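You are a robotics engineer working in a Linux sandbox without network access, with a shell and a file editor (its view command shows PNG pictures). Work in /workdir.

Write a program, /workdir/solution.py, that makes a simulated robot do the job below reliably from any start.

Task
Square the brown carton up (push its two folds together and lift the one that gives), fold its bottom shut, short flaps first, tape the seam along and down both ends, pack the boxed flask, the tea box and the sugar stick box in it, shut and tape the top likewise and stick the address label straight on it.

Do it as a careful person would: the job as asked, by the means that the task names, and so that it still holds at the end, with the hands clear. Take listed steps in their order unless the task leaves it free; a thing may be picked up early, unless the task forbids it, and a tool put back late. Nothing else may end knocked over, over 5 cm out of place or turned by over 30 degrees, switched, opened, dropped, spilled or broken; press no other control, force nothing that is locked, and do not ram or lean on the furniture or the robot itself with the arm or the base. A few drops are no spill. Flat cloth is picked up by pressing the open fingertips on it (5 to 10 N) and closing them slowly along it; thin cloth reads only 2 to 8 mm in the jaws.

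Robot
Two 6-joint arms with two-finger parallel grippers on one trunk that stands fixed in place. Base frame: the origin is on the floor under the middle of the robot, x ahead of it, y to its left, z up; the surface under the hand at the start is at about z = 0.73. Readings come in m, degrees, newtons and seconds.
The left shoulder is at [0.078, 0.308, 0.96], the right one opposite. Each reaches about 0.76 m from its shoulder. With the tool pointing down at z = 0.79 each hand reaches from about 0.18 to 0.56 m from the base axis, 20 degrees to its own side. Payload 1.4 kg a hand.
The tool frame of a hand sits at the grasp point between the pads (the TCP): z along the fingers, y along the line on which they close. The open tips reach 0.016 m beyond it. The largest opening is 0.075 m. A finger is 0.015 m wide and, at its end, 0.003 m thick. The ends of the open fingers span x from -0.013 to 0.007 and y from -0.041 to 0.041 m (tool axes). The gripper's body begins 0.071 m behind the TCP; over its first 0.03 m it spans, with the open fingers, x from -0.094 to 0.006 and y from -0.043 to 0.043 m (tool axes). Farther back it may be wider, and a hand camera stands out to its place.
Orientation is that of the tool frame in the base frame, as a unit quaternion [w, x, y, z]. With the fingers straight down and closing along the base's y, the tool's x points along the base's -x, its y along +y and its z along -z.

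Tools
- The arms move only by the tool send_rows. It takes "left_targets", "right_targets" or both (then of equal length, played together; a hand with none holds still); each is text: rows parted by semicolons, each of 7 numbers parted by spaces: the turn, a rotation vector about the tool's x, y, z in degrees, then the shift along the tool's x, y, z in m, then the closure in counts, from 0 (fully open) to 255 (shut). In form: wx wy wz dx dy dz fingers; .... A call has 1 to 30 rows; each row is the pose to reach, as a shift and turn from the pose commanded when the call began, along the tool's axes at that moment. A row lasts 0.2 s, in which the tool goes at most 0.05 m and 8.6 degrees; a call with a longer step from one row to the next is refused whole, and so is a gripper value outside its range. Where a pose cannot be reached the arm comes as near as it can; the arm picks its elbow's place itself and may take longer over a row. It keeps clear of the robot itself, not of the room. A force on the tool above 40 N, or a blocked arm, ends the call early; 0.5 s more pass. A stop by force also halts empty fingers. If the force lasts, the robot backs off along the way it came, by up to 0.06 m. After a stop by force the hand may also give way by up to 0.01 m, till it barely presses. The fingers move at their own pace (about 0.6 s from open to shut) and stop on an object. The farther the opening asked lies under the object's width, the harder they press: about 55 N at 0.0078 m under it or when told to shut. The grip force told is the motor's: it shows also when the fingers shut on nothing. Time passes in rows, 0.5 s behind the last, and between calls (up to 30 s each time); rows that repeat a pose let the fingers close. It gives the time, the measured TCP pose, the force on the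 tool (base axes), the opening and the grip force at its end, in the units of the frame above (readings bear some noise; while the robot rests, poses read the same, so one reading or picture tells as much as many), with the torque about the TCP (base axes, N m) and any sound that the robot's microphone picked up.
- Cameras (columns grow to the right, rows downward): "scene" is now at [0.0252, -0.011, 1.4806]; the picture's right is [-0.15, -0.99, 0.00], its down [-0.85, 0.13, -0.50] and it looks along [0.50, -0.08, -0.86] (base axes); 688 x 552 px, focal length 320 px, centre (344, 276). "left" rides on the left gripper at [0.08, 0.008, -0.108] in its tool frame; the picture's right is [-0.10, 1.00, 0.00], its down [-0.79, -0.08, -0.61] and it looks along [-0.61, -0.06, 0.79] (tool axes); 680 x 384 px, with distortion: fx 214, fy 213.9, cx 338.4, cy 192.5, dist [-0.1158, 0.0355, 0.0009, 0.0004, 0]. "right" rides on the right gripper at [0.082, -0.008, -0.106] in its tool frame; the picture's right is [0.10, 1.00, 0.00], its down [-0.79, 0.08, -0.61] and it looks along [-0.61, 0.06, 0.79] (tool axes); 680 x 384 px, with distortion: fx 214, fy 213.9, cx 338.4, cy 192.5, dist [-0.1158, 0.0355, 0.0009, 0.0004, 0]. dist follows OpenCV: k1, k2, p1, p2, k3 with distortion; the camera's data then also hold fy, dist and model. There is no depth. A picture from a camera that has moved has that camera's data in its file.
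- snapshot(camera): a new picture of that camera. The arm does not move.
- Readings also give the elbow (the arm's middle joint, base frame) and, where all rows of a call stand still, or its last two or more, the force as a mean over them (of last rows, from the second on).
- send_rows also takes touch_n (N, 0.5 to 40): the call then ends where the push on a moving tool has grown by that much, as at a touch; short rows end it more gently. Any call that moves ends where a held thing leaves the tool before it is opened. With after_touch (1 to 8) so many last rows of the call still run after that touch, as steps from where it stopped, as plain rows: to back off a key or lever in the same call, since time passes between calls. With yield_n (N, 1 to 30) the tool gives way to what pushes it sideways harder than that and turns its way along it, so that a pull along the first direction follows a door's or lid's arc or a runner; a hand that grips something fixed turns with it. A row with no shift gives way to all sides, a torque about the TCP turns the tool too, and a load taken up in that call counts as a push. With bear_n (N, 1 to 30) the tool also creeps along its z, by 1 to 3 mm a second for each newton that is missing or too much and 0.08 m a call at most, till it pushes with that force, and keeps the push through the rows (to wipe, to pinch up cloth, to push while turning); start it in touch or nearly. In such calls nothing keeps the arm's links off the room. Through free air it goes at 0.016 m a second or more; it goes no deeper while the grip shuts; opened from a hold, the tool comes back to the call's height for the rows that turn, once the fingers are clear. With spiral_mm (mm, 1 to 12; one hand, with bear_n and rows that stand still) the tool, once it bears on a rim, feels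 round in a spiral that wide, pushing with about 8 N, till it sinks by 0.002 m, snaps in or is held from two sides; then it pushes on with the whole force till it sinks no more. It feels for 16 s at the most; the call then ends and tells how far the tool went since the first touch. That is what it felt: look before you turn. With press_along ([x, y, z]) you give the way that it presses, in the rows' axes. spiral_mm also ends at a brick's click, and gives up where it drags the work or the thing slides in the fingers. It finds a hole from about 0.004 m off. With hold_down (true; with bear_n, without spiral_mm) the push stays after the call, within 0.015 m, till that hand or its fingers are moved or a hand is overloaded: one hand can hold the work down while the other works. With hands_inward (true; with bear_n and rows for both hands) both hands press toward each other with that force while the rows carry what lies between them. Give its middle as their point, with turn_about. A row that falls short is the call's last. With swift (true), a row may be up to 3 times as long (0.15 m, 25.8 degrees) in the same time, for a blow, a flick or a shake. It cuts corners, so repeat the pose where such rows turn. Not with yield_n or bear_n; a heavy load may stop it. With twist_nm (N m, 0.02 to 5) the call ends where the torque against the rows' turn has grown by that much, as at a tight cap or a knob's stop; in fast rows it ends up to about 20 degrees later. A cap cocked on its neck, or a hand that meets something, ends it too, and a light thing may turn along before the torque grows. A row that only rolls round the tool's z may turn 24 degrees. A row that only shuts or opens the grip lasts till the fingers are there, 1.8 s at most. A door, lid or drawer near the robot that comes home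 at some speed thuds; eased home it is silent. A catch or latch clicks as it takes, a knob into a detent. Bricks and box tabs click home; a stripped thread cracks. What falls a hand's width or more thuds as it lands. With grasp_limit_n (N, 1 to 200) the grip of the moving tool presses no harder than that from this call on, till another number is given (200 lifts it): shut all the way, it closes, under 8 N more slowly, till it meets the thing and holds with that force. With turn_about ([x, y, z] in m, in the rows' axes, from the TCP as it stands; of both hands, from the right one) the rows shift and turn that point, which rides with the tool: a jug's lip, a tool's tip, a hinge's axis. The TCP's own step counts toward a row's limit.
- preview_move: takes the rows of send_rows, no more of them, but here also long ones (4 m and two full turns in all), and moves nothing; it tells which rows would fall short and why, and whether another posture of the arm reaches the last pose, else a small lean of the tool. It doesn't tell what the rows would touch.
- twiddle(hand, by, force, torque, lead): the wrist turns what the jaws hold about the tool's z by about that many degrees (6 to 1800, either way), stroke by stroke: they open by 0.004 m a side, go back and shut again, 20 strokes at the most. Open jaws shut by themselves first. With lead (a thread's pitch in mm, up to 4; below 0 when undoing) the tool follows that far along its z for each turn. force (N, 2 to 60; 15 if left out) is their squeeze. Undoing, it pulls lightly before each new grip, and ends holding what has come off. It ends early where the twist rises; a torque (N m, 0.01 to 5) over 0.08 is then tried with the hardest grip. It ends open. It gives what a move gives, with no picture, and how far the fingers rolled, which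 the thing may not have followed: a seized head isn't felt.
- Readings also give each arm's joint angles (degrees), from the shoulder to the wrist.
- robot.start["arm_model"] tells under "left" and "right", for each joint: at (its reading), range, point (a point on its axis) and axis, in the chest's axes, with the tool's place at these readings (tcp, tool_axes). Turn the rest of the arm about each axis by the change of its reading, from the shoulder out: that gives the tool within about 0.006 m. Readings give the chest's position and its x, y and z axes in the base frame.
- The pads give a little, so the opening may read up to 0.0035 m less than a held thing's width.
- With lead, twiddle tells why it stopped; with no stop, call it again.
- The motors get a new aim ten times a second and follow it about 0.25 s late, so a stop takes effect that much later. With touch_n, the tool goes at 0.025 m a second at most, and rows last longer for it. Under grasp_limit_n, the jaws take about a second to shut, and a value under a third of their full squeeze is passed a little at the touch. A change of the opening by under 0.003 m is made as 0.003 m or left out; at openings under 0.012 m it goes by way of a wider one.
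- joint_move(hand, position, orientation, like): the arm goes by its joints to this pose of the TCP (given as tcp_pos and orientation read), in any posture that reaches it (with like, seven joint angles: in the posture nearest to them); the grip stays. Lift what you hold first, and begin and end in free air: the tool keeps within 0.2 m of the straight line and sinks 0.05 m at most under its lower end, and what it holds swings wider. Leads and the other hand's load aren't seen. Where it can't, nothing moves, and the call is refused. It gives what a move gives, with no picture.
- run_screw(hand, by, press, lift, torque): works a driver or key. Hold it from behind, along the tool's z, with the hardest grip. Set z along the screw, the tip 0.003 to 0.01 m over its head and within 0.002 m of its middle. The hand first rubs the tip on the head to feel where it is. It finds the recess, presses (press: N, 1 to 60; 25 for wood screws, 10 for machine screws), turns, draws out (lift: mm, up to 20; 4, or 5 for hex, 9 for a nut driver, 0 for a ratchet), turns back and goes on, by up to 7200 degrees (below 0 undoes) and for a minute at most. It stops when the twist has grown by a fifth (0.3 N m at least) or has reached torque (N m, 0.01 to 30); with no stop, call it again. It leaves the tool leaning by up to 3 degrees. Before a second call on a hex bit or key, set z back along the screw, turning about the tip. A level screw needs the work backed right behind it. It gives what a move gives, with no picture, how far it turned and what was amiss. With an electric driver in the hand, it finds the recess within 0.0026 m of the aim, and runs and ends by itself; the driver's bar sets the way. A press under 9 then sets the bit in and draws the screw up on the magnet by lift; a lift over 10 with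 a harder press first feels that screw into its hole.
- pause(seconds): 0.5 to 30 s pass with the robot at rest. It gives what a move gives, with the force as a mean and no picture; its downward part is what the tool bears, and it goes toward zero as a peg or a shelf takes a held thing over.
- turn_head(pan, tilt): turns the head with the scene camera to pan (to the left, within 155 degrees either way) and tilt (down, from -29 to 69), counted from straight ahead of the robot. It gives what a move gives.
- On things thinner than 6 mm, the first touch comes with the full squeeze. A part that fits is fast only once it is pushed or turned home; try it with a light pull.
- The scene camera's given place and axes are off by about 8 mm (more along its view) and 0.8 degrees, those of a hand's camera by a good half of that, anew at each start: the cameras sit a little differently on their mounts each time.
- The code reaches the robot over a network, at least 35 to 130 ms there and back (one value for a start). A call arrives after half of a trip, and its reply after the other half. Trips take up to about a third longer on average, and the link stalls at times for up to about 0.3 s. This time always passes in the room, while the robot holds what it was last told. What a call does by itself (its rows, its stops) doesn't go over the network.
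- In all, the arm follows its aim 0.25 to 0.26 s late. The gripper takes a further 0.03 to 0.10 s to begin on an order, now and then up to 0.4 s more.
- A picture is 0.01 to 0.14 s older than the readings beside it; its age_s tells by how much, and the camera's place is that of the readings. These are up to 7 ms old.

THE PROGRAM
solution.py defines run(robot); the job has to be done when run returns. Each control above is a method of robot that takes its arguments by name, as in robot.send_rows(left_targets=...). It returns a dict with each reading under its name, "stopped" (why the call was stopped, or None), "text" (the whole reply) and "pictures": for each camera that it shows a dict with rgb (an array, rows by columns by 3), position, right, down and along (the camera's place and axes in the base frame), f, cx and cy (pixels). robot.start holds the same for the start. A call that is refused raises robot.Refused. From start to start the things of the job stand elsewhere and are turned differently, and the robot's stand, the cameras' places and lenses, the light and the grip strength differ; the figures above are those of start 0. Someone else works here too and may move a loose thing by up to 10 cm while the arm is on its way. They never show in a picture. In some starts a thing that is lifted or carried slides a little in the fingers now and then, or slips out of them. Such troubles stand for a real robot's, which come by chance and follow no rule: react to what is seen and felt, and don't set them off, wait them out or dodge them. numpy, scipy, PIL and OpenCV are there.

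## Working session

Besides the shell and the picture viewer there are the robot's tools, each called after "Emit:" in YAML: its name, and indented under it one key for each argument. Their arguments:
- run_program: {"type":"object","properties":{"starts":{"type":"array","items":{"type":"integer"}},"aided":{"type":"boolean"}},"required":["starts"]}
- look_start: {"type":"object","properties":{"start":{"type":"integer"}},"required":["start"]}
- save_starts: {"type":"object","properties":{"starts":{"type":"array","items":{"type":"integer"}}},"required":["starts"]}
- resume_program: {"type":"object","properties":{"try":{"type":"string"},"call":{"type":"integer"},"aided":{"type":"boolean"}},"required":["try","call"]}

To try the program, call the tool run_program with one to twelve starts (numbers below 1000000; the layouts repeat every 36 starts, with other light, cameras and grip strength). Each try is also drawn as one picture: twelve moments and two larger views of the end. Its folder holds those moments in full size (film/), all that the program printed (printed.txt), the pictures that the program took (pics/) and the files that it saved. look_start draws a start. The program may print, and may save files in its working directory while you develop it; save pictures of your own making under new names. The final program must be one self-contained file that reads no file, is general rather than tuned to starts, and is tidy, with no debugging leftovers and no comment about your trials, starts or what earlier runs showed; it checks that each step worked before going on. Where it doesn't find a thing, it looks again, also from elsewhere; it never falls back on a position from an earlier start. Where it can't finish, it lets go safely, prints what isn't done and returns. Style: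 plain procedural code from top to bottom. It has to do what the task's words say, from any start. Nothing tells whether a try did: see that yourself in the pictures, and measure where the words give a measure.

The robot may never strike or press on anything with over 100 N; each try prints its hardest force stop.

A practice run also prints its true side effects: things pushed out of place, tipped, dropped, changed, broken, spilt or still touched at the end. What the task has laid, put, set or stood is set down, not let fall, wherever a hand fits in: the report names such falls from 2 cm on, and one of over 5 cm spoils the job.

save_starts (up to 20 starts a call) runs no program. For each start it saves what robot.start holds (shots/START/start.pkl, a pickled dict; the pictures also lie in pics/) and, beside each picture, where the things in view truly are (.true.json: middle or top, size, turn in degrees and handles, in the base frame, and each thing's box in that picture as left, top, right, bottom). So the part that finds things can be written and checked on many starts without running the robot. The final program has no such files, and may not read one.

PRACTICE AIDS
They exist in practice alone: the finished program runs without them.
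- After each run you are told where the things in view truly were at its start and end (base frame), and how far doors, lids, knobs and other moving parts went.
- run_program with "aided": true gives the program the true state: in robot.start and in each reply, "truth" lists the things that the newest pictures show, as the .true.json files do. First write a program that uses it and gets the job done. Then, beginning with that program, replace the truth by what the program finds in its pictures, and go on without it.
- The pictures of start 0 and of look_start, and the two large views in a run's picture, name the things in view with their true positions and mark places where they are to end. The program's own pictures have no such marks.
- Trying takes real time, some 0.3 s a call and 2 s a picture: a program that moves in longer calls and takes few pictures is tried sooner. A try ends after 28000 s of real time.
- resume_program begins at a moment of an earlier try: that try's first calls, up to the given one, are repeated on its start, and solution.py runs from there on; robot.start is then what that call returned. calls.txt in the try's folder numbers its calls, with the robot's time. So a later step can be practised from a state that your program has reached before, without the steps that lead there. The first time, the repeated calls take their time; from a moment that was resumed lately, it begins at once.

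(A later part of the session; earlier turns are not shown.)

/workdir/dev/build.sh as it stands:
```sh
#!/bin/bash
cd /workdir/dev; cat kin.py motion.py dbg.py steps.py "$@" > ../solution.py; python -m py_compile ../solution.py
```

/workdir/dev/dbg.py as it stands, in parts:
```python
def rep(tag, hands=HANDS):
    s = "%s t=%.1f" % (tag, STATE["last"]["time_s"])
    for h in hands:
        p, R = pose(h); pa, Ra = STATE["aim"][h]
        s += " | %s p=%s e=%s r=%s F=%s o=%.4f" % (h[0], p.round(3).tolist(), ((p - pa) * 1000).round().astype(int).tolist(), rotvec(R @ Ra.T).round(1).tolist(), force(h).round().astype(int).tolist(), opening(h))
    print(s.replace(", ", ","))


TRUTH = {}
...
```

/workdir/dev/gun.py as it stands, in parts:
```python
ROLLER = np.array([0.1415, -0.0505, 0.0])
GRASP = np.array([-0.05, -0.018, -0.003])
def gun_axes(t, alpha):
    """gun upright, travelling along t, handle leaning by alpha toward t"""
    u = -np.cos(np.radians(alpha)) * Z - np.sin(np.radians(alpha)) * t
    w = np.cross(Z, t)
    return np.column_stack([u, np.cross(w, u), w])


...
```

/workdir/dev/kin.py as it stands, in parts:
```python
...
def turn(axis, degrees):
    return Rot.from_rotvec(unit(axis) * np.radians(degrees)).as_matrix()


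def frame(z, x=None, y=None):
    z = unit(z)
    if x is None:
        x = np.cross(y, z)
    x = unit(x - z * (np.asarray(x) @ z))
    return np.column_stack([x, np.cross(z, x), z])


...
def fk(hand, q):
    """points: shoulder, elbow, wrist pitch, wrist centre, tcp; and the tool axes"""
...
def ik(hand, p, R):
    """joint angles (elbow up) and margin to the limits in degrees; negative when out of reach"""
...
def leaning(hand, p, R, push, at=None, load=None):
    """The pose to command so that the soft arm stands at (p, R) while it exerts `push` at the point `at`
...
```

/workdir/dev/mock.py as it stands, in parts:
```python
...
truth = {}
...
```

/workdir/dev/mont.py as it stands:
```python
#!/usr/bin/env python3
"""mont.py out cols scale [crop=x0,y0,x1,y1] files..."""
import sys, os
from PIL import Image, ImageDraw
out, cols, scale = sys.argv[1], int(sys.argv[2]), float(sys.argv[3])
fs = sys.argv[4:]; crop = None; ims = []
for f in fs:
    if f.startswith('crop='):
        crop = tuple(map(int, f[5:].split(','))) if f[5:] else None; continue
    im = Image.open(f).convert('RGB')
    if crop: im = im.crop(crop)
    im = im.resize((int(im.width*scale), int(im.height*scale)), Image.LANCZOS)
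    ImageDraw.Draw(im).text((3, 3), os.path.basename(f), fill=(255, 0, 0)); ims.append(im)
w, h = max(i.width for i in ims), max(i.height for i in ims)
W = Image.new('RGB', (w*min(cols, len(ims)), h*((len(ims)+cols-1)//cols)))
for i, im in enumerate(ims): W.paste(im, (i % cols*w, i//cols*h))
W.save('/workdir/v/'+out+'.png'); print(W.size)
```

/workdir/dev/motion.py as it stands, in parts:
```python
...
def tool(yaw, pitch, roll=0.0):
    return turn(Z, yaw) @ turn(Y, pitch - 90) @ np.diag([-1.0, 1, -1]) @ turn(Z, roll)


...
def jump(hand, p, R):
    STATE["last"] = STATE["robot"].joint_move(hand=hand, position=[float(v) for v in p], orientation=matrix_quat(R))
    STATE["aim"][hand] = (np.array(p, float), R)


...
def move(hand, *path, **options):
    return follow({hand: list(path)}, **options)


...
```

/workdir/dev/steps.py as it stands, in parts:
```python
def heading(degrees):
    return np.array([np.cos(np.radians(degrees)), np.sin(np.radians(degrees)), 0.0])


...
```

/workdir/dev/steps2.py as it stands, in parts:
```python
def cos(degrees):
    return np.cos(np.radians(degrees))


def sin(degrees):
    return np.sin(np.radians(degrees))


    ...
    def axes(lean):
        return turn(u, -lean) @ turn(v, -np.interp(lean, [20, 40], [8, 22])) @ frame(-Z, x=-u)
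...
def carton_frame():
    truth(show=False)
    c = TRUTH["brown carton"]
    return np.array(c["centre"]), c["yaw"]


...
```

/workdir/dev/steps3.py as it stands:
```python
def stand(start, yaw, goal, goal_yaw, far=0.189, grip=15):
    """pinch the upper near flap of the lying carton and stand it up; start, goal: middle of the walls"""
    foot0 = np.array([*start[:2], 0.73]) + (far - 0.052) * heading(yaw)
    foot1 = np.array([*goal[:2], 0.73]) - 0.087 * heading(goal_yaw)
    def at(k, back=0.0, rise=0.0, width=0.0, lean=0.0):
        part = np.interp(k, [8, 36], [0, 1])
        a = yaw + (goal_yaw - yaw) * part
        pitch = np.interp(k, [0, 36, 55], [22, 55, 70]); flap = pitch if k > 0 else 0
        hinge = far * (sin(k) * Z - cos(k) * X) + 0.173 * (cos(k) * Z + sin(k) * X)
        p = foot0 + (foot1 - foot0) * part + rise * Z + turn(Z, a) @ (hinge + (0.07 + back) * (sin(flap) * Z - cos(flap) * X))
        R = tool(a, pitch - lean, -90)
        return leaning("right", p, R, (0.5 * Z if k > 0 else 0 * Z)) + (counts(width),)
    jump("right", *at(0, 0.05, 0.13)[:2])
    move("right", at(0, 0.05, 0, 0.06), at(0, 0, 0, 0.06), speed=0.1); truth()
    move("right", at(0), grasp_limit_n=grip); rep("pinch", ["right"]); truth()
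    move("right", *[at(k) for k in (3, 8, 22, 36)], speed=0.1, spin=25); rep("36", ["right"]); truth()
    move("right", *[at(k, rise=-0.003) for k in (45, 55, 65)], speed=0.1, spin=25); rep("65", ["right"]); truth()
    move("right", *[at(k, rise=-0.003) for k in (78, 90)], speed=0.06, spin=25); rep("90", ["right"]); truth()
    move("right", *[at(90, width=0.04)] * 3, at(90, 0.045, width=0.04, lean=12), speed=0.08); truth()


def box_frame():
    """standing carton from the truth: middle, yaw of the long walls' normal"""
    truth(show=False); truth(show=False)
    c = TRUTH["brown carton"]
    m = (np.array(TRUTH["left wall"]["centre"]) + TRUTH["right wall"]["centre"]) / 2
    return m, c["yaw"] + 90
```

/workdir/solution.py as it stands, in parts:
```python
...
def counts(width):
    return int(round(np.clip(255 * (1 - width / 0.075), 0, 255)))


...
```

Emit:
resume_program:
  try: "032_start22"
  call: 82
  aided: true

```text
start 22: the program ran to its end; ended at 141 s after 24 calls; force stops 0; side effects: wp carton back bottom is still touched; wp carton left bottom is still touched; picture: runs/033_start22/film.png
truly, at the start (base frame, m): brown carton middle [0.445, -0.163, 0.732], turned -85.0 degrees; boxed flask middle [0.38, 0.192, 0.757], turned -95.0 degrees; brown carton inside top [0.401, -0.167, 0.818], turned -85.0 degrees; tea box middle [0.498, 0.166, 0.751], turned -114.0 degrees; sugar stick box middle [0.627, 0.003, 0.747], turned 144.0 degrees; address label middle [0.614, 0.207, 0.805], turned -104.0 degrees; brown carton left bottom flap middle [0.353, -0.136, 0.739], turned to 0.0 degrees (shut 90.0, open 0.0); brown carton front bottom flap middle [0.352, -0.171, 0.732], turned to 0.0 degrees (shut 90.0, open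 0.0); brown carton left wall middle [0.442, -0.128, 0.739], turned to 2.0 degrees (shut 90.0, open 0.0); brown carton back bottom flap middle [0.366, -0.34, 0.742], turned to 0.0 degrees (shut 90.0, open 0.0); brown carton left top flap middle [0.532, -0.12, 0.739], turned to 0.0 degrees (shut 90.0, open 0.0); brown carton back wall middle [0.459, -0.332, 0.742], turned to 178.0 degrees (shut 90.0, open 0.0); brown carton front top flap middle [0.539, -0.155, 0.732], turned to 0.0 degrees (shut 90.0, open 0.0); brown carton back top flap middle [0.553, -0.324, 0.742], turned to 0.0 degrees (shut 90.0, open 0.0)
truly, at the end (base frame, m): brown carton middle [0.309, -0.006, 0.866], turned -37.0 degrees; boxed flask middle [0.392, 0.387, 0.757], turned 174.0 degrees; brown carton inside top [0.361, 0.063, 0.911], turned -37.0 degrees; tea box middle [0.491, 0.168, 0.751], turned -120.0 degrees; sugar stick box middle [0.491, 0.302, 0.747], turned 177.0 degrees; address label middle [0.608, 0.232, 0.805], turned -118.0 degrees; brown carton left bottom flap middle [0.299, 0.075, 0.956], turned to -0.2 degrees (shut 90.0, open 0.0); brown carton front bottom flap middle [0.31, -0.005, 0.96], turned to 1.2 degrees (shut 90.0, open 0.0); brown carton back bottom flap middle [0.481, 0.008, 0.96], turned to -0.2 degrees (shut 90.0, open 0.0); brown carton left wall middle [0.299, 0.075, 0.867], turned to 40.4 degrees (shut 90.0, open 0.0); brown carton right bottom flap middle [0.491, -0.072, 0.956], turned to 1.4 degrees (shut 90.0, open 0.0); brown carton back wall middle [0.481, 0.007, 0.867], turned to 139.6 degrees (shut 90.0, open 0.0); brown carton right wall middle [0.491, -0.073, 0.866], turned to 40.4 degrees (shut 90.0, open 0.0); brown carton left top flap middle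 [0.299, 0.075, 0.777], turned to 0.0 degrees (shut 90.0, open 0.0); brown carton right top flap middle [0.491, -0.074, 0.777], turned to -0.6 degrees (shut 90.0, open 0.0); brown carton front top flap middle [0.309, -0.006, 0.773], turned to -0.3 degrees (shut 90.0, open 0.0)
truly, parts that move: brown carton left bottom flap turns from 90 (shut) to 0 (open) degrees: 0 at the start, -3.3 to 5 on the way, -0.2 at the end; brown carton front bottom flap turns from 90 (shut) to 0 (open) degrees: 0 at the start, -1.9 to 5.9 on the way, 1.2 at the end; brown carton left wall turns from 90 (shut) to 0 (open) degrees: 2 at the start, 2 to 83.2 on the way, 40.4 at the end; brown carton back bottom flap turns from 90 (shut) to 0 (open) degrees: 0 at the start, -4.4 to 13.5 on the way, -0.2 at the end; brown carton left top flap turns from 90 (shut) to 0 (open) degrees: 0 at the start, 0 to 0 on the way, 0 at the end; brown carton back wall turns from 90 (shut) to 0 (open) degrees: 178 at the start, 96.8 to 178 on the way, 139.6 at the end; brown carton front top flap turns from 90 (shut) to 0 (open) degrees: 0 at the start, -3.9 to 1.2 on the way, -0.3 at the end; brown carton back top flap turns from 90 (shut) to 0 (open) degrees: 0 at the start, -0.3 to 2.9 on the way, 2.7 at the end
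[ 0.3875 -0.0905  0.8665] 2.0
45 t=116.2 | l p=[0.383,0.016,0.975] e=[0,8,-1] r=[1.2,0.0,0.8] F=[-2,2,1] o=0.0000 | r p=[0.39,-0.195,0.974] e=[1,-6,-2] r=[-1.4,0.2,-0.5] F=[2,-2,1] o=0.0000
   T: kb=-1 fb=-1 lb=5 lw=48 rb=3 ([0.288, -0.084, 0.866], -53.0, 90)
90 t=118.3 | l p=[0.386,-0.011,0.938] e=[3,1,8] r=[-0.8,-1.0,0.1] F=[2,-1,1] o=0.0000 | r p=[0.402,-0.174,0.941] e=[13,-4,11] r=[-0.0,-3.1,-0.8] F=[1,-2,2] o=0.0000
   T: kb=-1 fb=-1 lb=3 lw=27 rb=2 ([0.298, -0.08, 0.866], -39.0, 90)
   T: fb=-1 lb=1 lw=38 rb=2 ([0.297, -0.079, 0.866], -40.0, 90)
m t=124.3 | r p=[0.402,-0.152,0.945] e=[15,13,28] r=[4.9,-5.2,0.4] F=[-5,-4,8] o=0.0000
   T: kt=2 fb=2 lw=38 rb=2 ([0.307, -0.011, 0.866], -50.0, 90)
   T: lw=47 rb=1 ([0.305, -0.015, 0.866], -52.0, 90)
m t=130.3 | r p=[0.412,-0.148,0.942] e=[25,22,42] r=[7.1,-8.2,0.5] F=[-2,-1,15] o=0.0000
   T: kt=2 fb=5 lb=-3 lw=34 rb=1 ([0.315, 0.012, 0.866], -47.0, 90)
   T: fb=1 lw=43 rb=1 ([0.305, -0.005, 0.87], -44.0, 88)
m t=137.2 | r p=[0.412,-0.154,0.924] e=[24,31,37] r=[7.6,-7.7,2.0] F=[-3,2,12] o=0.0000
   T: kt=2 fb=3 ft=-3 lb=-1 lw=36 rb=1 ([0.311, -0.002, 0.866], -36.0, 90)
   T: fb=1 lw=40 rb=1 ([0.309, -0.006, 0.866], -37.0, 90)
```

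```bash
cd /workdir/dev
python - <<'E'
s=open('steps3.py').read()
s=s.replace("*[at(90, width=0.04)] * 3, at(90, 0.045, width=0.04, lean=12)","*[at(90, width=0.075)] * 3, at(90, 0.045, width=0.075, lean=12)")
s=s.replace('''speed=0.1); truth()
    move("right", at(0), grasp_limit_n=grip); rep("pinch", ["right"]); truth()''','''speed=0.1)
    move("right", at(0), grasp_limit_n=grip)''')
for k in ("36","65","90"): s=s.replace('; rep("%s", ["right"]); truth()'%k,'')
open('steps3.py','w').write(s)
E
cat > ex13.py <<'E'


def slope_fold(hand, c, yaw, s, tilt=-20, reach=0.03, press=8):
    u, v = heading(yaw), heading(yaw + 90)
    def at(phi, deep, f):
        R = turn(v, -12) @ tool(yaw - 90 * s, 90 - np.interp(phi, [0, 50, 90], [tilt, tilt, 0]))
        edge = c + s * 0.1215 * v + (0.081 - deep) * (-s * sin(phi) * v + cos(phi) * Z)
        return leaning(hand, edge - R @ [-0.013 - reach, 0, 0.016 - reach], R, f * (-cos(15) * Z - s * sin(15) * v), edge) + (255,)
    jump(hand, *at(0, -0.04, 0)[:2])
    move(hand, at(0, 0, 0), speed=0.04, grasp_limit_n=200); rep("0", [hand]); truth()
    for phi in (0, 10, 20, 35, 50, 65):
        move(hand, at(phi, 0, press), speed=0.04); rep(str(phi), [hand]); truth()
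    move(hand, at(35, 0, 0), at(0, -0.04, 0), speed=0.06); truth()


def main(robot):
    c, yaw = carton_frame(); c, yaw = carton_frame()
    c = c - 0.02 * heading(yaw + 180)
    jump("right", [0.38, -0.37, 1.08], tool(0, 50, -45))
    stand(c, yaw + 90, np.array([0.43, -0.15]), 0)
    move("right", ([0.38, -0.3, 1.1], tool(0, 55, -90)))
    c, yaw = box_frame(); print(c, yaw)
    c[2] = 0.917
    slope_fold("right", c, yaw, -1)
E
./build.sh gun.py steps2.py steps3.py ex13.py; python mock.py ../runs/027_start22
```

```text
dry run ok
```

Emit:
resume_program:
  try: "027_start22"
  call: 66
  aided: true

```text
start 22: the program ran to its end; ended at 122 s after 31 calls; force stops 0; side effects: none; picture: runs/034_start22/film.png
truly, at the start (base frame, m): brown carton middle [0.445, -0.163, 0.732], turned -85.0 degrees; boxed flask middle [0.38, 0.192, 0.757], turned -95.0 degrees; brown carton inside top [0.401, -0.167, 0.818], turned -85.0 degrees; tea box middle [0.498, 0.166, 0.751], turned -114.0 degrees; sugar stick box middle [0.627, 0.003, 0.747], turned 144.0 degrees; address label middle [0.614, 0.207, 0.805], turned -104.0 degrees; brown carton left bottom flap middle [0.353, -0.136, 0.739], turned to 0.0 degrees (shut 90.0, open 0.0); brown carton front bottom flap middle [0.352, -0.171, 0.732], turned to 0.0 degrees (shut 90.0, open 0.0); brown carton left wall middle [0.442, -0.128, 0.739], turned to 2.0 degrees (shut 90.0, open 0.0); brown carton back bottom flap middle [0.366, -0.34, 0.742], turned to 0.0 degrees (shut 90.0, open 0.0); brown carton left top flap middle [0.532, -0.12, 0.739], turned to 0.0 degrees (shut 90.0, open 0.0); brown carton back wall middle [0.459, -0.332, 0.742], turned to 178.0 degrees (shut 90.0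, open 0.0); brown carton front top flap middle [0.539, -0.155, 0.732], turned to 0.0 degrees (shut 90.0, open 0.0); brown carton back top flap middle [0.553, -0.324, 0.742], turned to 0.0 degrees (shut 90.0, open 0.0)
truly, at the end (base frame, m): brown carton middle [0.315, -0.108, 0.866], turned -90.0 degrees; boxed flask middle [0.392, 0.387, 0.757], turned 174.0 degrees; brown carton inside top [0.402, -0.108, 0.911], turned -90.0 degrees; tea box middle [0.491, 0.168, 0.751], turned -120.0 degrees; sugar stick box middle [0.491, 0.302, 0.747], turned 177.0 degrees; address label middle [0.608, 0.232, 0.805], turned -118.0 degrees; brown carton right bottom flap middle [0.403, -0.219, 0.952], turned to 27.5 degrees (shut 90.0, open 0.0); brown carton right wall middle [0.401, -0.239, 0.866], turned to 84.1 degrees (shut 90.0, open 0.0); brown carton back bottom flap middle [0.489, -0.125, 0.96], turned to -1.5 degrees (shut 90.0, open 0.0); brown carton front bottom flap middle [0.315, -0.108, 0.96], turned to 0.2 degrees (shut 90.0, open 0.0); brown carton left wall middle [0.402, 0.005, 0.866], turned to 84.1 degrees (shut 90.0, open 0.0); brown carton left bottom flap middle [0.402, 0.005, 0.956], turned to 0.0 degrees (shut 90.0, open 0.0); brown carton left top flap middle [0.402, 0.005, 0.777], turned to 0.0 degrees (shut 90.0, open 0.0); brown carton back wall middle [0.488, -0.125, 0.866], turned to 95.9 degrees (shut 90.0, open 0.0); brown carton right top flap middle [0.401, -0.239, 0.777], turned to 0.0 degrees (shut 90.0, open 0.0); label feeder middle [0.631, 0.22, 0.767], turned -118.0 degrees
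truly, parts that move: brown carton left bottom flap turns from 90 (shut) to 0 (open) degrees: 0 at the start, 0 to 0 on the way, 0 at the end; brown carton front bottom flap turns from 90 (shut) to 0 (open) degrees: 0 at the start, 0 to 0.2 on the way, 0.2 at the end; brown carton left wall turns from 90 (shut) to 0 (open) degrees: 2 at the start, 2 to 86.4 on the way, 84.1 at the end; brown carton back bottom flap turns from 90 (shut) to 0 (open) degrees: 0 at the start, -5.2 to 14.6 on the way, -1.5 at the end; brown carton left top flap turns from 90 (shut) to 0 (open) degrees: 0 at the start, 0 to 0 on the way, 0 at the end; brown carton back wall turns from 90 (shut) to 0 (open) degrees: 178 at the start, 93.6 to 178 on the way, 95.9 at the end; brown carton front top flap turns from 90 (shut) to 0 (open) degrees: 0 at the start, 0 to 2.9 on the way, 1.8 at the end; brown carton back top flap turns from 90 (shut) to 0 (open) degrees: 0 at the start, 0 to 1.1 on the way, 0.3 at the end
   T: kt=1 lw=78 ([0.314, -0.118, 0.866], -89.0, 90)
[ 0.3995 -0.133   0.866 ] 1.0
0 t=111.3 | r p=[0.403,-0.3,1.0] e=[1,0,0] r=[0.2,0.1,-0.0] F=[1,-1,0] o=0.0000
   T: kt=1 lw=78 ([0.314, -0.118, 0.866], -89.0, 90)
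0 t=112.8 | r p=[0.4,-0.294,0.993] e=[6,-6,16] r=[-1.9,-3.4,-0.3] F=[1,-1,6] o=0.0000
   T: kt=1 lw=78 ([0.314, -0.118, 0.866], -89.0, 90)
10 t=114.0 | r p=[0.401,-0.281,0.992] e=[7,-7,17] r=[-1.8,-3.9,-0.1] F=[1,-1,5] o=0.0000
   T: lw=78 rb=8 ([0.312, -0.118, 0.866], -89.0, 90)
20 t=115.1 | r p=[0.402,-0.271,0.99] e=[8,-10,18] r=[-2.2,-4.0,-0.4] F=[0,-3,4] o=0.0000
   T: lw=78 rb=15 ([0.312, -0.118, 0.866], -89.0, 90)
35 t=116.4 | r p=[0.403,-0.251,0.984] e=[9,-9,21] r=[-2.1,-3.9,-0.2] F=[2,-1,6] o=0.0000
   T: kb=-2 lw=80 rb=28 ([0.311, -0.118, 0.866], -89.0, 90)
50 t=117.7 | r p=[0.404,-0.232,0.971] e=[10,-6,23] r=[-1.4,-4.9,0.0] F=[-2,-1,7] o=0.0000
   T: kb=-5 ft=2 lw=81 rb=42 ([0.311, -0.118, 0.866], -89.0, 90)
65 t=119.0 | r p=[0.397,-0.225,0.942] e=[5,-8,16] r=[-2.2,-2.4,-0.3] F=[3,1,6] o=0.0000
   T: kb=-1 ft=1 lw=86 rb=57 ([0.314, -0.115, 0.866], -90.0, 90)
   T: kb=-1 lw=84 rb=27 ([0.315, -0.108, 0.866], -90.0, 90)
```

```bash
cd /workdir
ls shots/0/pics; grep -l "feeder" shots/*/pics/*.true.json | wc -l; grep -l "tape gun" shots/*/pics/*.true.json | wc -l; cat dev/t.py | head -40; ls /tmp/*.py /tmp/*.json /tmp/*.pkl 2>/dev/null
```

```text
000_left.json
000_left.png
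000_left.true.json
000_right.json
000_right.png
000_right.true.json
000_scene.json
000_scene.png
000_scene.true.json
45
3
exec(open('kin.py').read()); exec(open('motion.py').read())
def poses(hand,c,yaw,toe,p0,roll=0):
    s=SIDE[hand]; u=turn(Z,yaw)@X; v=np.cross(Z,u)
    for k in np.linspace(0,90,7):
        R=turn(Z,yaw)@turn(Y,p0+k-90)@turn(X,-s*toe)@np.diag([-1.,1,-1])@turn(Z,roll*s)
        h=0.73+0.137*np.sin(np.radians(k))+0.087*np.cos(np.radians(k))+0.01
        yield np.array([c[0],c[1],h])+s*0.124*v-0.016*R[:,2],R
for y in (0,-0.1,-0.18):
  for x in (0.3,0.35,0.4,0.45,0.5):
    print(x,y,[max((round(min(ik(h,p,R)[1] for h in HANDS for p,R in poses(h,(x,y),0,toe,p0))),p0) for p0 in range(-20,50,5)) for toe in (32,40,50,60)])
/tmp/log.pkl
/tmp/t1.py
/tmp/t2.py
```

View /workdir/v/top0.png

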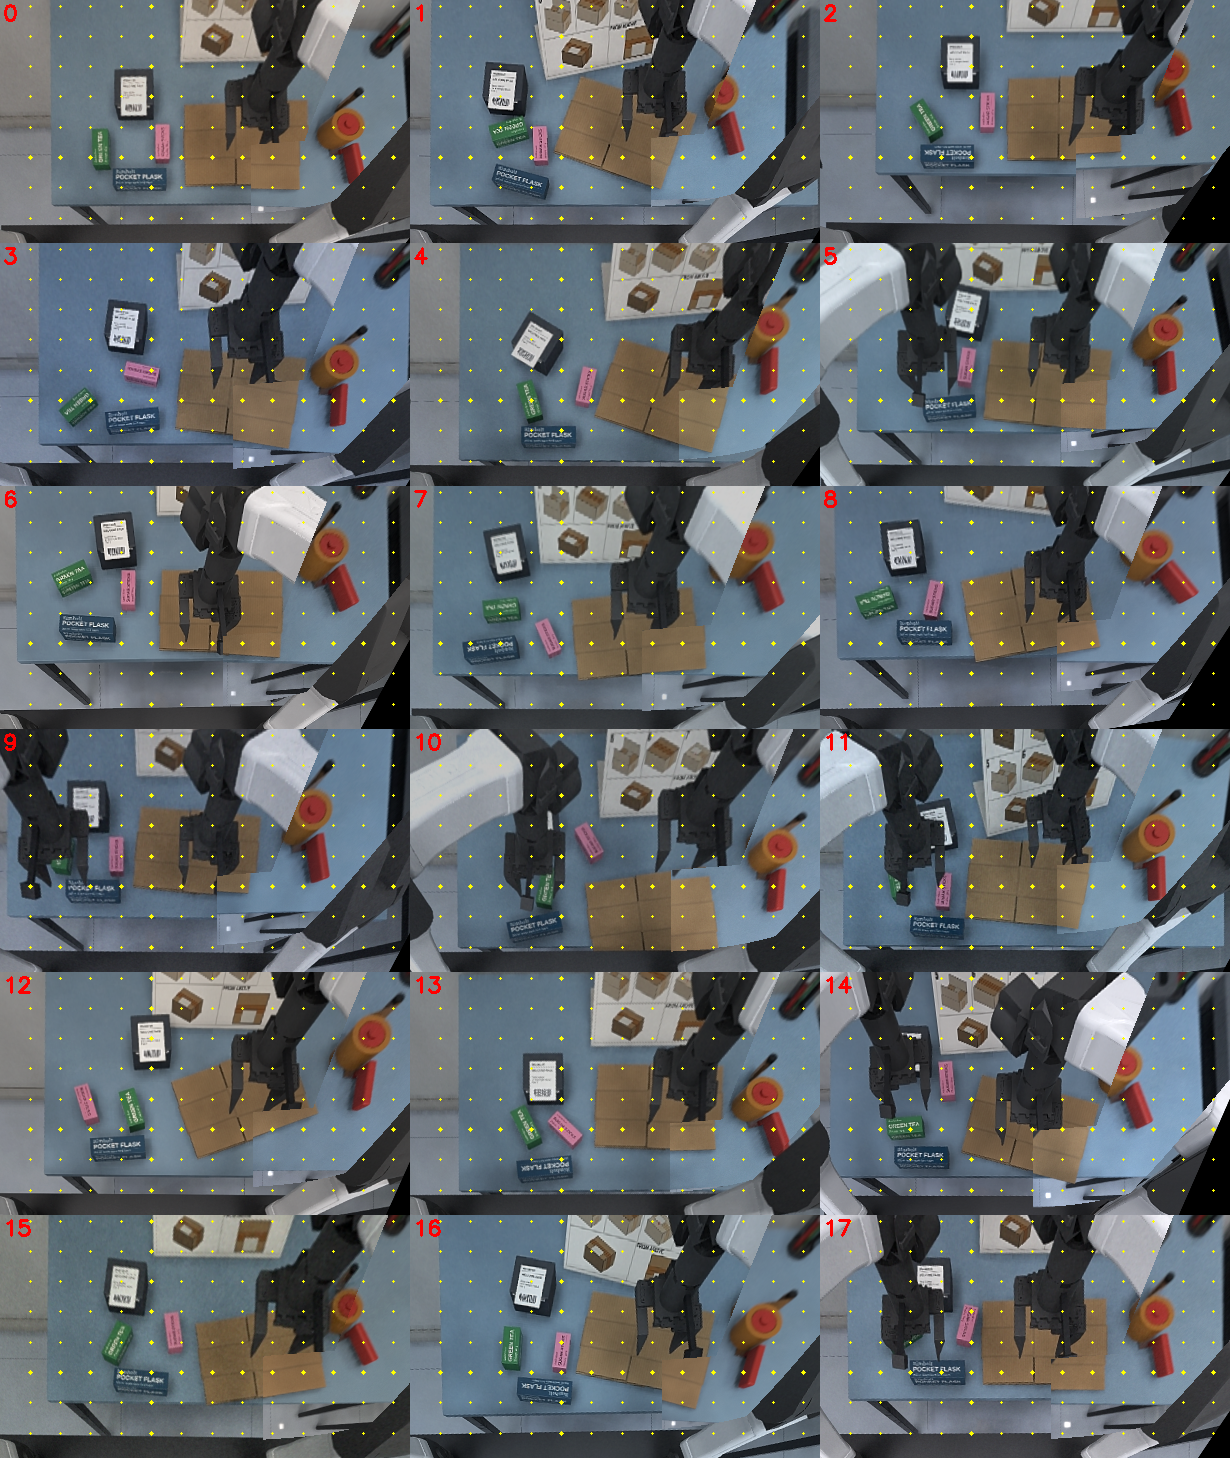

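```bash
cat > /tmp/t3.py <<'E'
exec(open('/workdir/dev/kin.py').read()); exec(open('/workdir/dev/motion.py').read())
def cos(d): return np.cos(np.radians(d))
def sin(d): return np.sin(np.radians(d))
def heading(d): return np.array([cos(d),sin(d),0])
exec(open('/workdir/dev/gun.py').read())
def hand_in_gun(lean):
    return frame([sin(lean),0,-cos(lean)],x=[1,0,0])
def path(c,t,top):
    t=heading(t); c=np.array([*c,top])
    return t,[(c-0.136*t-0.05*Z,0),(c-0.136*t+0.012*Z,5),(c+0.012*Z,20),(c+0.136*t+0.012*Z,35),(c+0.136*t-0.05*Z,45),(c+0.136*t-0.05*Z,20)]
def margin(c,td,lean,show=False):
    m=99
    for top in (0.924,0.844):
        t,ps=path(c,td,top)
        for p,a in ps:
            G=gun_axes(t,a); R=G@hand_in_gun(lean); P=p+G@(GRASP-ROLLER)
            q,mm=ik('right',P,R); m=min(m,mm)
            if show: print(P.round(2),q.round(),fk('right',q)[0][3].round(2))
    return m
for lean in (0,20):
  print('lean',lean)
  for td in (90,120,140,160,170,180):
    print(td,[[round(margin((x,y),td,lean)) for x in (0.36,0.42,0.49)] for y in (0,-0.06,-0.12,-0.18)])
margin((0.42,-0.12),160,20,True)
E
python /tmp/t3.py
```

```text
lean 0
90 [[4, -12, -37], [2, 11, 15], [-1, 9, 23], [0, 10, 24]]
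120 [[21, 26, 31], [18, 24, 27], [16, 17, 20], [9, 11, 13]]
140 [[18, 18, 20], [11, 11, 13], [5, 5, 7], [-3, 1, 3]]
160 [[6, 6, 8], [2, 2, 4], [-11, -10, -2], [-31, -16, -10]]
170 [[2, 3, 4], [-10, -8, 1], [-27, -14, -7], [-59, -39, -10]]
180 [[-8, -4, -27], [-13, -13, -17], [-56, -14, -13], [-101, -99, -155]]
lean 20
90 [[-138, -130, -134], [-76, -69, -77], [-14, -9, -25], [13, 17, 22]]
120 [[21, 26, 26], [21, 27, 35], [21, 29, 37], [22, 30, 40]]
140 [[32, 40, 38], [31, 38, 43], [25, 28, 32], [17, 17, 19]]
160 [[29, 28, -27], [17, 15, -25], [7, 5, -31], [3, -1, -46]]
170 [[16, -6, -64], [6, -5, -63], [1, -14, -71], [-2, -35, -89]]
180 [[5, -44, -104], [-1, -45, -105], [-13, -57, -116], [-60, -76, -134]]
[ 0.58 -0.17  1.07] [ -1.  35.  58.  44.  27. -45.] [ 0.53 -0.31  1.16]
[ 0.56 -0.17  1.13] [  0.  32.  49.  53.  29. -46.] [ 0.51 -0.3   1.23]
[ 0.39 -0.11  1.13] [ 17. -17. 112.  21.  47. -40.] [ 0.31 -0.23  1.22]
[ 0.22 -0.04  1.11] [ 70. -43. 133.  17. 101. -33.] [ 0.11 -0.16  1.19]
[ 0.19 -0.03  1.03] [ 85. -44. 154.  -4. 118. -39.] [ 0.07 -0.14  1.1 ]
[ 0.26 -0.06  1.07] [ 45. -40. 139.  11.  73. -27.] [ 0.18 -0.18  1.16]
[ 0.58 -0.17  0.99] [ -1.  35.  77.  26.  27. -45.] [ 0.53 -0.31  1.08]
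[ 0.56 -0.17  1.05] [  0.  27.  75.  31.  29. -46.] [ 0.51 -0.3   1.15]
[ 0.39 -0.11  1.05] [ 17. -17. 130.   3.  47. -40.] [ 0.31 -0.23  1.14]
[ 0.22 -0.04  1.03] [ 70. -46. 152.   0. 101. -33.] [ 0.11 -0.16  1.11]
[ 0.19 -0.03  0.95] [ 85. -32. 170. -32. 118. -39.] [ 0.07 -0.14  1.02]
[ 0.26 -0.06  0.99] [ 45. -38. 157.  -9.  73. -27.] [ 0.18 -0.18  1.08]
```

```bash
cd /workdir/dev; cat > steps3.py <<'E'


def stand(start, yaw, goal, goal_yaw, far=0.189, grip=15):
    """pinch the upper near flap of the lying carton and stand it up; start, goal: middle of the walls"""
    foot0 = np.array([*start[:2], 0.73]) + (far - 0.052) * heading(yaw)
    foot1 = np.array([*goal[:2], 0.73]) - 0.087 * heading(goal_yaw)
    def at(k, pitch, flap, part, rise=0.0, back=0.0, width=0.0):
        a = yaw + (goal_yaw - yaw) * part
        hinge = far * (sin(k) * Z - cos(k) * X) + 0.173 * (cos(k) * Z + sin(k) * X)
        p = foot0 + (foot1 - foot0) * part + rise * Z + turn(Z, a) @ (hinge + (0.07 + back) * (sin(flap) * Z - cos(flap) * X))
        return leaning("right", p, tool(a, pitch, -90), (0.5 * Z if k > 0 else 0 * Z)) + (counts(width),)
    jump("right", *at(0, 22, 0, 0, 0.13, 0.05)[:2])
    move("right", at(0, 22, 0, 0, 0, 0.05, 0.06), at(0, 22, 0, 0, 0, 0, 0.06), speed=0.1)
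    move("right", at(0, 22, 0, 0), grasp_limit_n=grip)
    move("right", at(22, 22, 22, 0, 0.004), at(40, 40, 40, 0.4, 0.012), at(55, 55, 55, 0.8, 0.012), at(68, 68, 68, 1, 0.008), speed=0.12, spin=30)
    move("right", *[at(k, 68, 68, 1, -0.003) for k in (68, 80, 90)], speed=0.06, spin=25); truth()
    move("right", *[at(90, 68, 68, 1, width=0.075)] * 3, at(90, 66, 86, 1, width=0.075), at(90, 56, 88, 1, 0, 0.05, 0.075), speed=0.08); truth()


def box_frame():
    """standing carton from the truth: middle, yaw of the long walls' normal"""
    truth(show=False); truth(show=False)
    c = TRUTH["brown carton"]
    m = (np.array(TRUTH["left wall"]["centre"]) + TRUTH["right wall"]["centre"]) / 2
    return m, c["yaw"] + 90


FACES = {"back": ([-0.013, 0, 0.016], [0.707, 0, 0.707]), "front": ([0.007, 0, 0.016], [0, 0, 1]),
         "plus": ([-0.003, 0.003, 0.016], [0, -0.37, 0.93]), "minus": ([-0.003, -0.003, 0.016], [0, 0.37, 0.93])}


def fold(hand, hinge, out, axes, face, top, press=6, watch=()):
    corner, side = FACES[face]
    def at(phi, f, clear=0.0):
        R = axes(phi)
        d = R @ side
        flap = sin(phi) * out - cos(phi) * Z
        if d @ (cos(phi) * out + sin(phi) * Z) < 0:
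            d = flap
        edge = hinge - 0.083 * flap + 0.003 * (cos(phi) * out + sin(phi) * Z)
        tip = edge + 0.032 * d + clear * Z
        lean = np.interp(phi, [0, 60, 90, 125], [15, 15, 0, -15])
        return leaning(hand, tip - R @ corner, R, -f * (cos(lean) * Z + sin(lean) * out), tip) + (255,)
    jump(hand, *at(0, 0, 0.04)[:2])
    move(hand, at(0, 0), speed=0.05, grasp_limit_n=200)
    last = 0
    for stop in tuple(watch) + (top,):
        move(hand, *[at(phi, press) for phi in np.linspace(last, stop, int((stop - last) / 12) + 2)], speed=0.05); rep(str(stop), [hand]); truth()
        last = stop
    move(hand, *([at(90, 0, 0.01)] if top > 90 else []), at(60, 0, 0.02), at(40, 0, 0.06), speed=0.08); truth()
E
cat > ex14.py <<'E'


def main(robot):
    c, yaw = carton_frame(); c, yaw = carton_frame()
    c = c - 0.02 * heading(yaw + 180)
    jump("right", [0.38, -0.37, 1.08], tool(0, 50, -45))
    stand(c, yaw + 90, np.array([0.45, -0.12]), 55)
    move("right", ([0.38, -0.3, 1.1], tool(0, 55, -45)))
    c, yaw = box_frame(); print(c, yaw)
    if MOCK: c, yaw = np.array([0.45, -0.12, 0]), 55
    c[2] = 0.917
    u, t = heading(yaw), heading(yaw + 90)
    fold("right", c - 0.12 * t, -t, lambda phi: tool(yaw - 90, np.interp(phi, [30, 90], [35, 72])), "front", 120, watch=(30, 60, 90))
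    fold("right", c + 0.12 * t, t, lambda phi: turn(t, -10) @ tool(yaw - 90, np.interp(phi, [50, 90], [108, 90])), "back", 120, watch=(60, 90))
E
sed -i 's/^ns = runpy.run_path(.*/ns = runpy.run_path("\/workdir\/solution.py", init_globals={"MOCK": True})/' mock.py; sed -i '1i MOCK = globals().get("MOCK", False)' dbg.py
./build.sh gun.py steps2.py steps3.py ex14.py; python mock.py ../runs/027_start22
```

```text
REACH right (np.float64(-1.289752667025141), 18) 19 [ 0.4377 -0.1388  1.0452] [  23.8754    8.8045   84.1191   67.4464   78.8498 -119.2898]
REACH right (np.float64(-1.2897526670251551), 0) 10 [ 0.4377 -0.1388  1.0342] [  23.8754    8.3999   87.1202   64.8492   78.8498 -119.2898]
JUMP UNREACHABLE right [ 0.319 -0.03   1.045] [31. 25. 65. 88. 70. 65.] -0.5 line 482
REACH right (np.float64(-8.22386770401667), 11) 12 [ 0.3636 -0.0605  1.0471] [24.3479 33.0738 51.6486 96.2239 69.5104 57.5891]
```

```bash
cd /workdir/dev; sed -i 's/-0.12\]), 55)/-0.12]), 48)/; s/-0.12, 0\]), 55/-0.12, 0]), 48/; s/turn(t, -10)/turn(t, -20)/' ex14.py; ./build.sh gun.py steps2.py steps3.py ex14.py; python mock.py ../runs/027_start22
```

```text
dry run ok
```

Emit:
resume_program:
  try: "027_start22"
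  call: 66
  aided: true

```text
start 22: the program ran to its end; ended at 136 s after 36 calls; force stops 0; side effects: wp carton is still touched; picture: runs/035_start22/film.png
truly, at the start (base frame, m): brown carton middle [0.445, -0.163, 0.732], turned -85.0 degrees; boxed flask middle [0.38, 0.192, 0.757], turned -95.0 degrees; brown carton inside top [0.401, -0.167, 0.818], turned -85.0 degrees; tea box middle [0.498, 0.166, 0.751], turned -114.0 degrees; sugar stick box middle [0.627, 0.003, 0.747], turned 144.0 degrees; address label middle [0.614, 0.207, 0.805], turned -104.0 degrees; brown carton left bottom flap middle [0.353, -0.136, 0.739], turned to 0.0 degrees (shut 90.0, open 0.0); brown carton front bottom flap middle [0.352, -0.171, 0.732], turned to 0.0 degrees (shut 90.0, open 0.0); brown carton left wall middle [0.442, -0.128, 0.739], turned to 2.0 degrees (shut 90.0, open 0.0); brown carton back bottom flap middle [0.366, -0.34, 0.742], turned to 0.0 degrees (shut 90.0, open 0.0); brown carton left top flap middle [0.532, -0.12, 0.739], turned to 0.0 degrees (shut 90.0, open 0.0); brown carton back wall middle [0.459, -0.332, 0.742], turned to 178.0 degrees (shut 90.0, open 0.0); brown carton front top flap middle [0.539, -0.155, 0.732], turned to 0.0 degrees (shut 90.0, open 0.0); brown carton back top flap middle [0.553, -0.324, 0.742], turned to 0.0 degrees (shut 90.0, open 0.0)
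truly, at the end (base frame, m): brown carton middle [0.243, -0.025, 0.862], turned -47.0 degrees; boxed flask middle [0.392, 0.387, 0.757], turned 174.0 degrees; brown carton inside top [0.303, 0.034, 0.911], turned -47.0 degrees; tea box middle [0.491, 0.168, 0.751], turned -120.0 degrees; sugar stick box middle [0.491, 0.302, 0.747], turned 177.0 degrees; address label middle [0.608, 0.232, 0.805], turned -118.0 degrees; brown carton right bottom flap middle [0.371, -0.044, 0.962], turned to 1.4 degrees (shut 90.0, open 0.0); brown carton back wall middle [0.347, 0.113, 0.87], turned to 80.1 degrees (shut 90.0, open 0.0); brown carton back bottom flap middle [0.338, 0.111, 0.963], turned to 4.7 degrees (shut 90.0, open 0.0); brown carton front bottom flap middle [0.236, -0.025, 0.956], turned to 0.2 degrees (shut 90.0, open 0.0); brown carton back top flap middle [0.354, 0.113, 0.776], turned to 0.9 degrees (shut 90.0, open 0.0); brown carton right wall middle [0.379, -0.044, 0.872], turned to 99.9 degrees (shut 90.0, open 0.0); brown carton left wall middle [0.212, 0.133, 0.86], turned to 99.9 degrees (shut 90.0, open 0.0); brown carton left bottom flap middle [0.204, 0.133, 0.949], turned to -1.3 degrees (shut 90.0, open 0.0); brown carton left top flap middle [0.218, 0.133, 0.77], turned to 0.0 degrees (shut 90.0, open 0.0); brown carton right top flap middle [0.385, -0.044, 0.782], turned to -0.0 degrees (shut 90.0, open 0.0)
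truly, parts that move: brown carton left bottom flap turns from 90 (shut) to 0 (open) degrees: 0 at the start, -1.3 to 0 on the way, -1.3 at the end; brown carton front bottom flap turns from 90 (shut) to 0 (open) degrees: 0 at the start, -0.9 to 0.2 on the way, 0.2 at the end; brown carton left wall turns from 90 (shut) to 0 (open) degrees: 2 at the start, 2 to 126.6 on the way, 99.9 at the end; brown carton back bottom flap turns from 90 (shut) to 0 (open) degrees: 0 at the start, -4.3 to 19.1 on the way, 4.7 at the end; brown carton left top flap turns from 90 (shut) to 0 (open) degrees: 0 at the start, 0 to 0 on the way, 0 at the end; brown carton back wall turns from 90 (shut) to 0 (open) degrees: 178 at the start, 53.4 to 178 on the way, 80.1 at the end; brown carton front top flap turns from 90 (shut) to 0 (open) degrees: 0 at the start, -2.4 to 1.4 on the way, -2.4 at the end; brown carton back top flap turns from 90 (shut) to 0 (open) degrees: 0 at the start, 0 to 1.5 on the way, 0.9 at the end
   T: kb=19 lw=79 rb=-1 ([0.374, -0.167, 0.866], -41.0, 90)
   T: kb=4 lw=79 rb=-1 ([0.362, -0.181, 0.866], -41.0, 90)
[ 0.4295 -0.1265  0.866 ] 49.0
30 t=115.4 | r p=[0.511,-0.193,0.996] e=[26,-8,41] r=[0.2,-9.8,-3.0] F=[3,-1,9] o=0.0000
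   T: kb=4 lw=79 rb=1 ([0.341, -0.161, 0.866], -41.0, 90)
60 t=117.3 | r p=[0.503,-0.182,0.991] e=[37,-12,53] r=[-1.3,-13.9,-3.3] F=[1,-5,11] o=0.0000
   T: kb=4 kt=1 lw=80 rb=1 ([0.335, -0.153, 0.866], -40.0, 90)
90 t=118.8 | r p=[0.472,-0.174,0.913] e=[-3,1,-6] r=[-0.9,0.8,0.3] F=[-2,0,-1] o=0.0000
   T: kb=4 kt=1 lw=79 rb=1 ([0.293, -0.112, 0.866], -39.0, 90)
120 t=120.3 | r p=[0.484,-0.181,0.898] e=[0,2,4] r=[0.2,-0.3,0.1] F=[-4,-1,0] o=0.0000
   T: kb=4 kt=1 lw=79 rb=1 ([0.293, -0.112, 0.866], -39.0, 90)
   T: kb=4 kt=1 lw=79 rb=1 ([0.293, -0.112, 0.866], -39.0, 90)
60 t=129.6 | r p=[0.369,-0.081,0.945] e=[3,4,3] r=[1.1,-0.4,0.2] F=[2,1,2] o=0.0000
   T: kb=4 ft=1 lb=-1 lw=107 rb=1 ([0.257, -0.051, 0.859], -39.0, 83)
90 t=131.5 | r p=[0.356,-0.09,0.915] e=[5,-1,0] r=[0.2,-0.7,-0.2] F=[6,2,2] o=0.0000
   T: kb=4 ft=1 lb=-1 lw=101 rb=2 ([0.242, -0.035, 0.864], -48.0, 89)
120 t=133.0 | r p=[0.354,-0.083,0.904] e=[15,-1,14] r=[1.2,-2.7,-1.2] F=[4,-2,8] o=0.0000
   T: kb=4 kt=1 ft=-2 lb=-1 lw=101 rb=1 ([0.242, -0.029, 0.863], -48.0, 87)
   T: kb=4 lb=-1 lw=99 rb=1 ([0.243, -0.025, 0.862], -47.0, 87)
```

```bash
cd /workdir; ls runs/035_start22/pics | grep png | tr '\n' ' '; python dev/mont.py out 3 1.6 crop=230,120,530,400 $(ls runs/035_start22/pics/*scene.png | tail -9 | head -6)
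```

```text
084_scene.png 085_scene.png 086_scene.png 095_scene.png 097_scene.png 099_scene.png 100_scene.png 105_scene.png 107_scene.png 109_scene.png 111_scene.png 113_scene.png 117_scene.png 119_scene.png 121_scene.png 123_scene.png (1440, 896)
```

View /workdir/v/out.png

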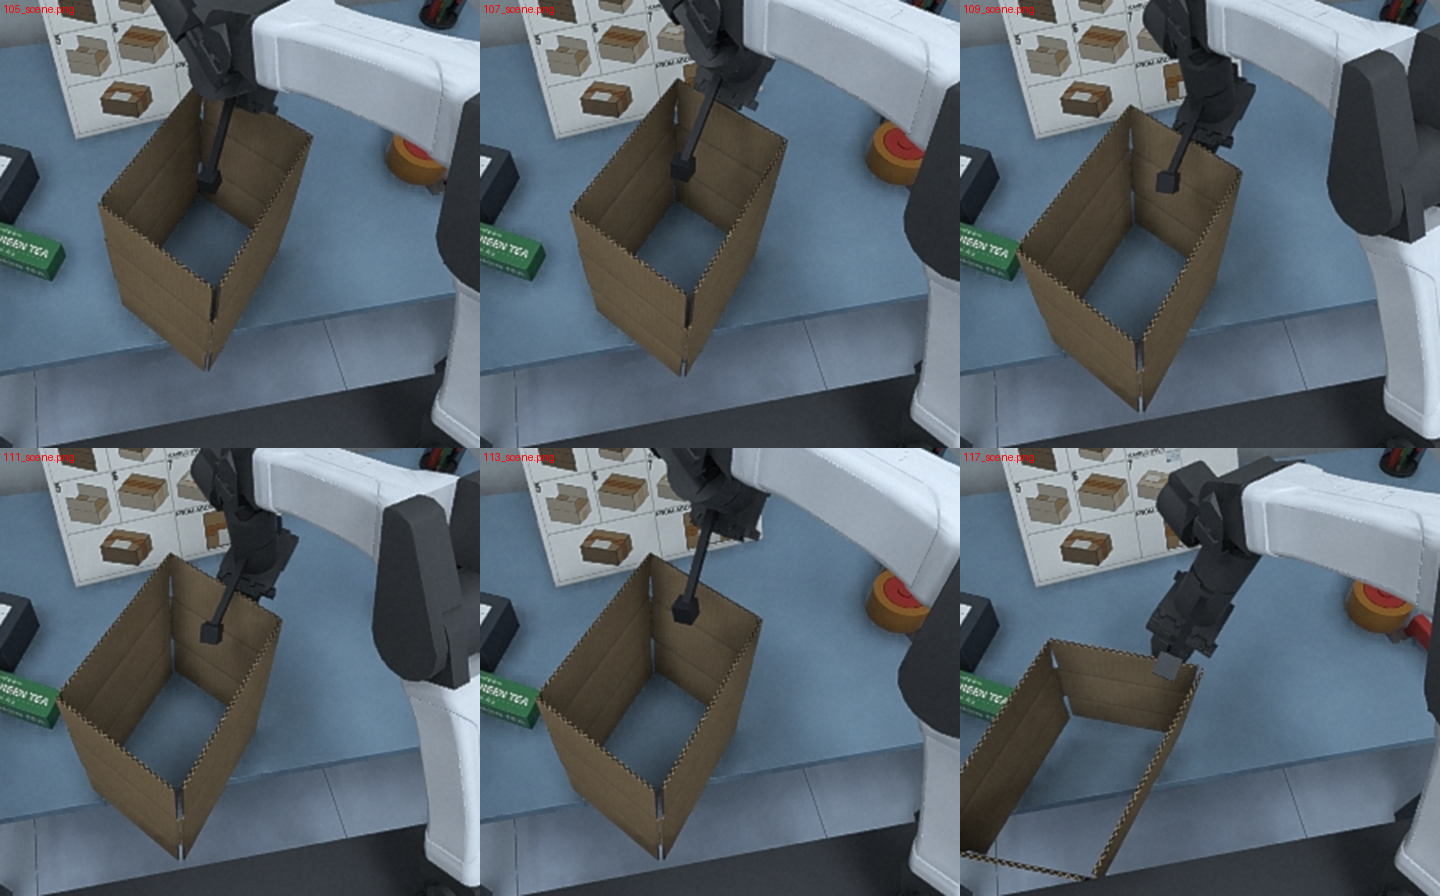

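```bash
cd /workdir/dev
python - <<'E'
s=open('steps3.py').read()
a=s.index('    move("right", *[at(k, 68, 68, 1, -0.003)'); b=s.index('\n\n\ndef box_frame')
s=s[:a]+'''    move("right", *[at(k, 70, 70, 1, -0.002) for k in (70, 78)], speed=0.06, spin=25); truth()
    move("right", at(78, 70, 72, 1, 0, 0, 0.02), at(78, 70, 72, 1, 0, 0, 0.02), at(84, 68, 84, 1, 0, 0, 0.03), at(90, 66, 92, 1, 0, 0, 0.04), at(90, 66, 86, 1, 0, 0, 0.075),
         at(90, 56, 88, 1, 0, 0.05, 0.075), speed=0.06); truth()'''+s[b:]
open('steps3.py','w').write(s)
E
./build.sh gun.py steps2.py steps3.py ex14.py; python mock.py ../runs/027_start22
```

```text
dry run ok
```

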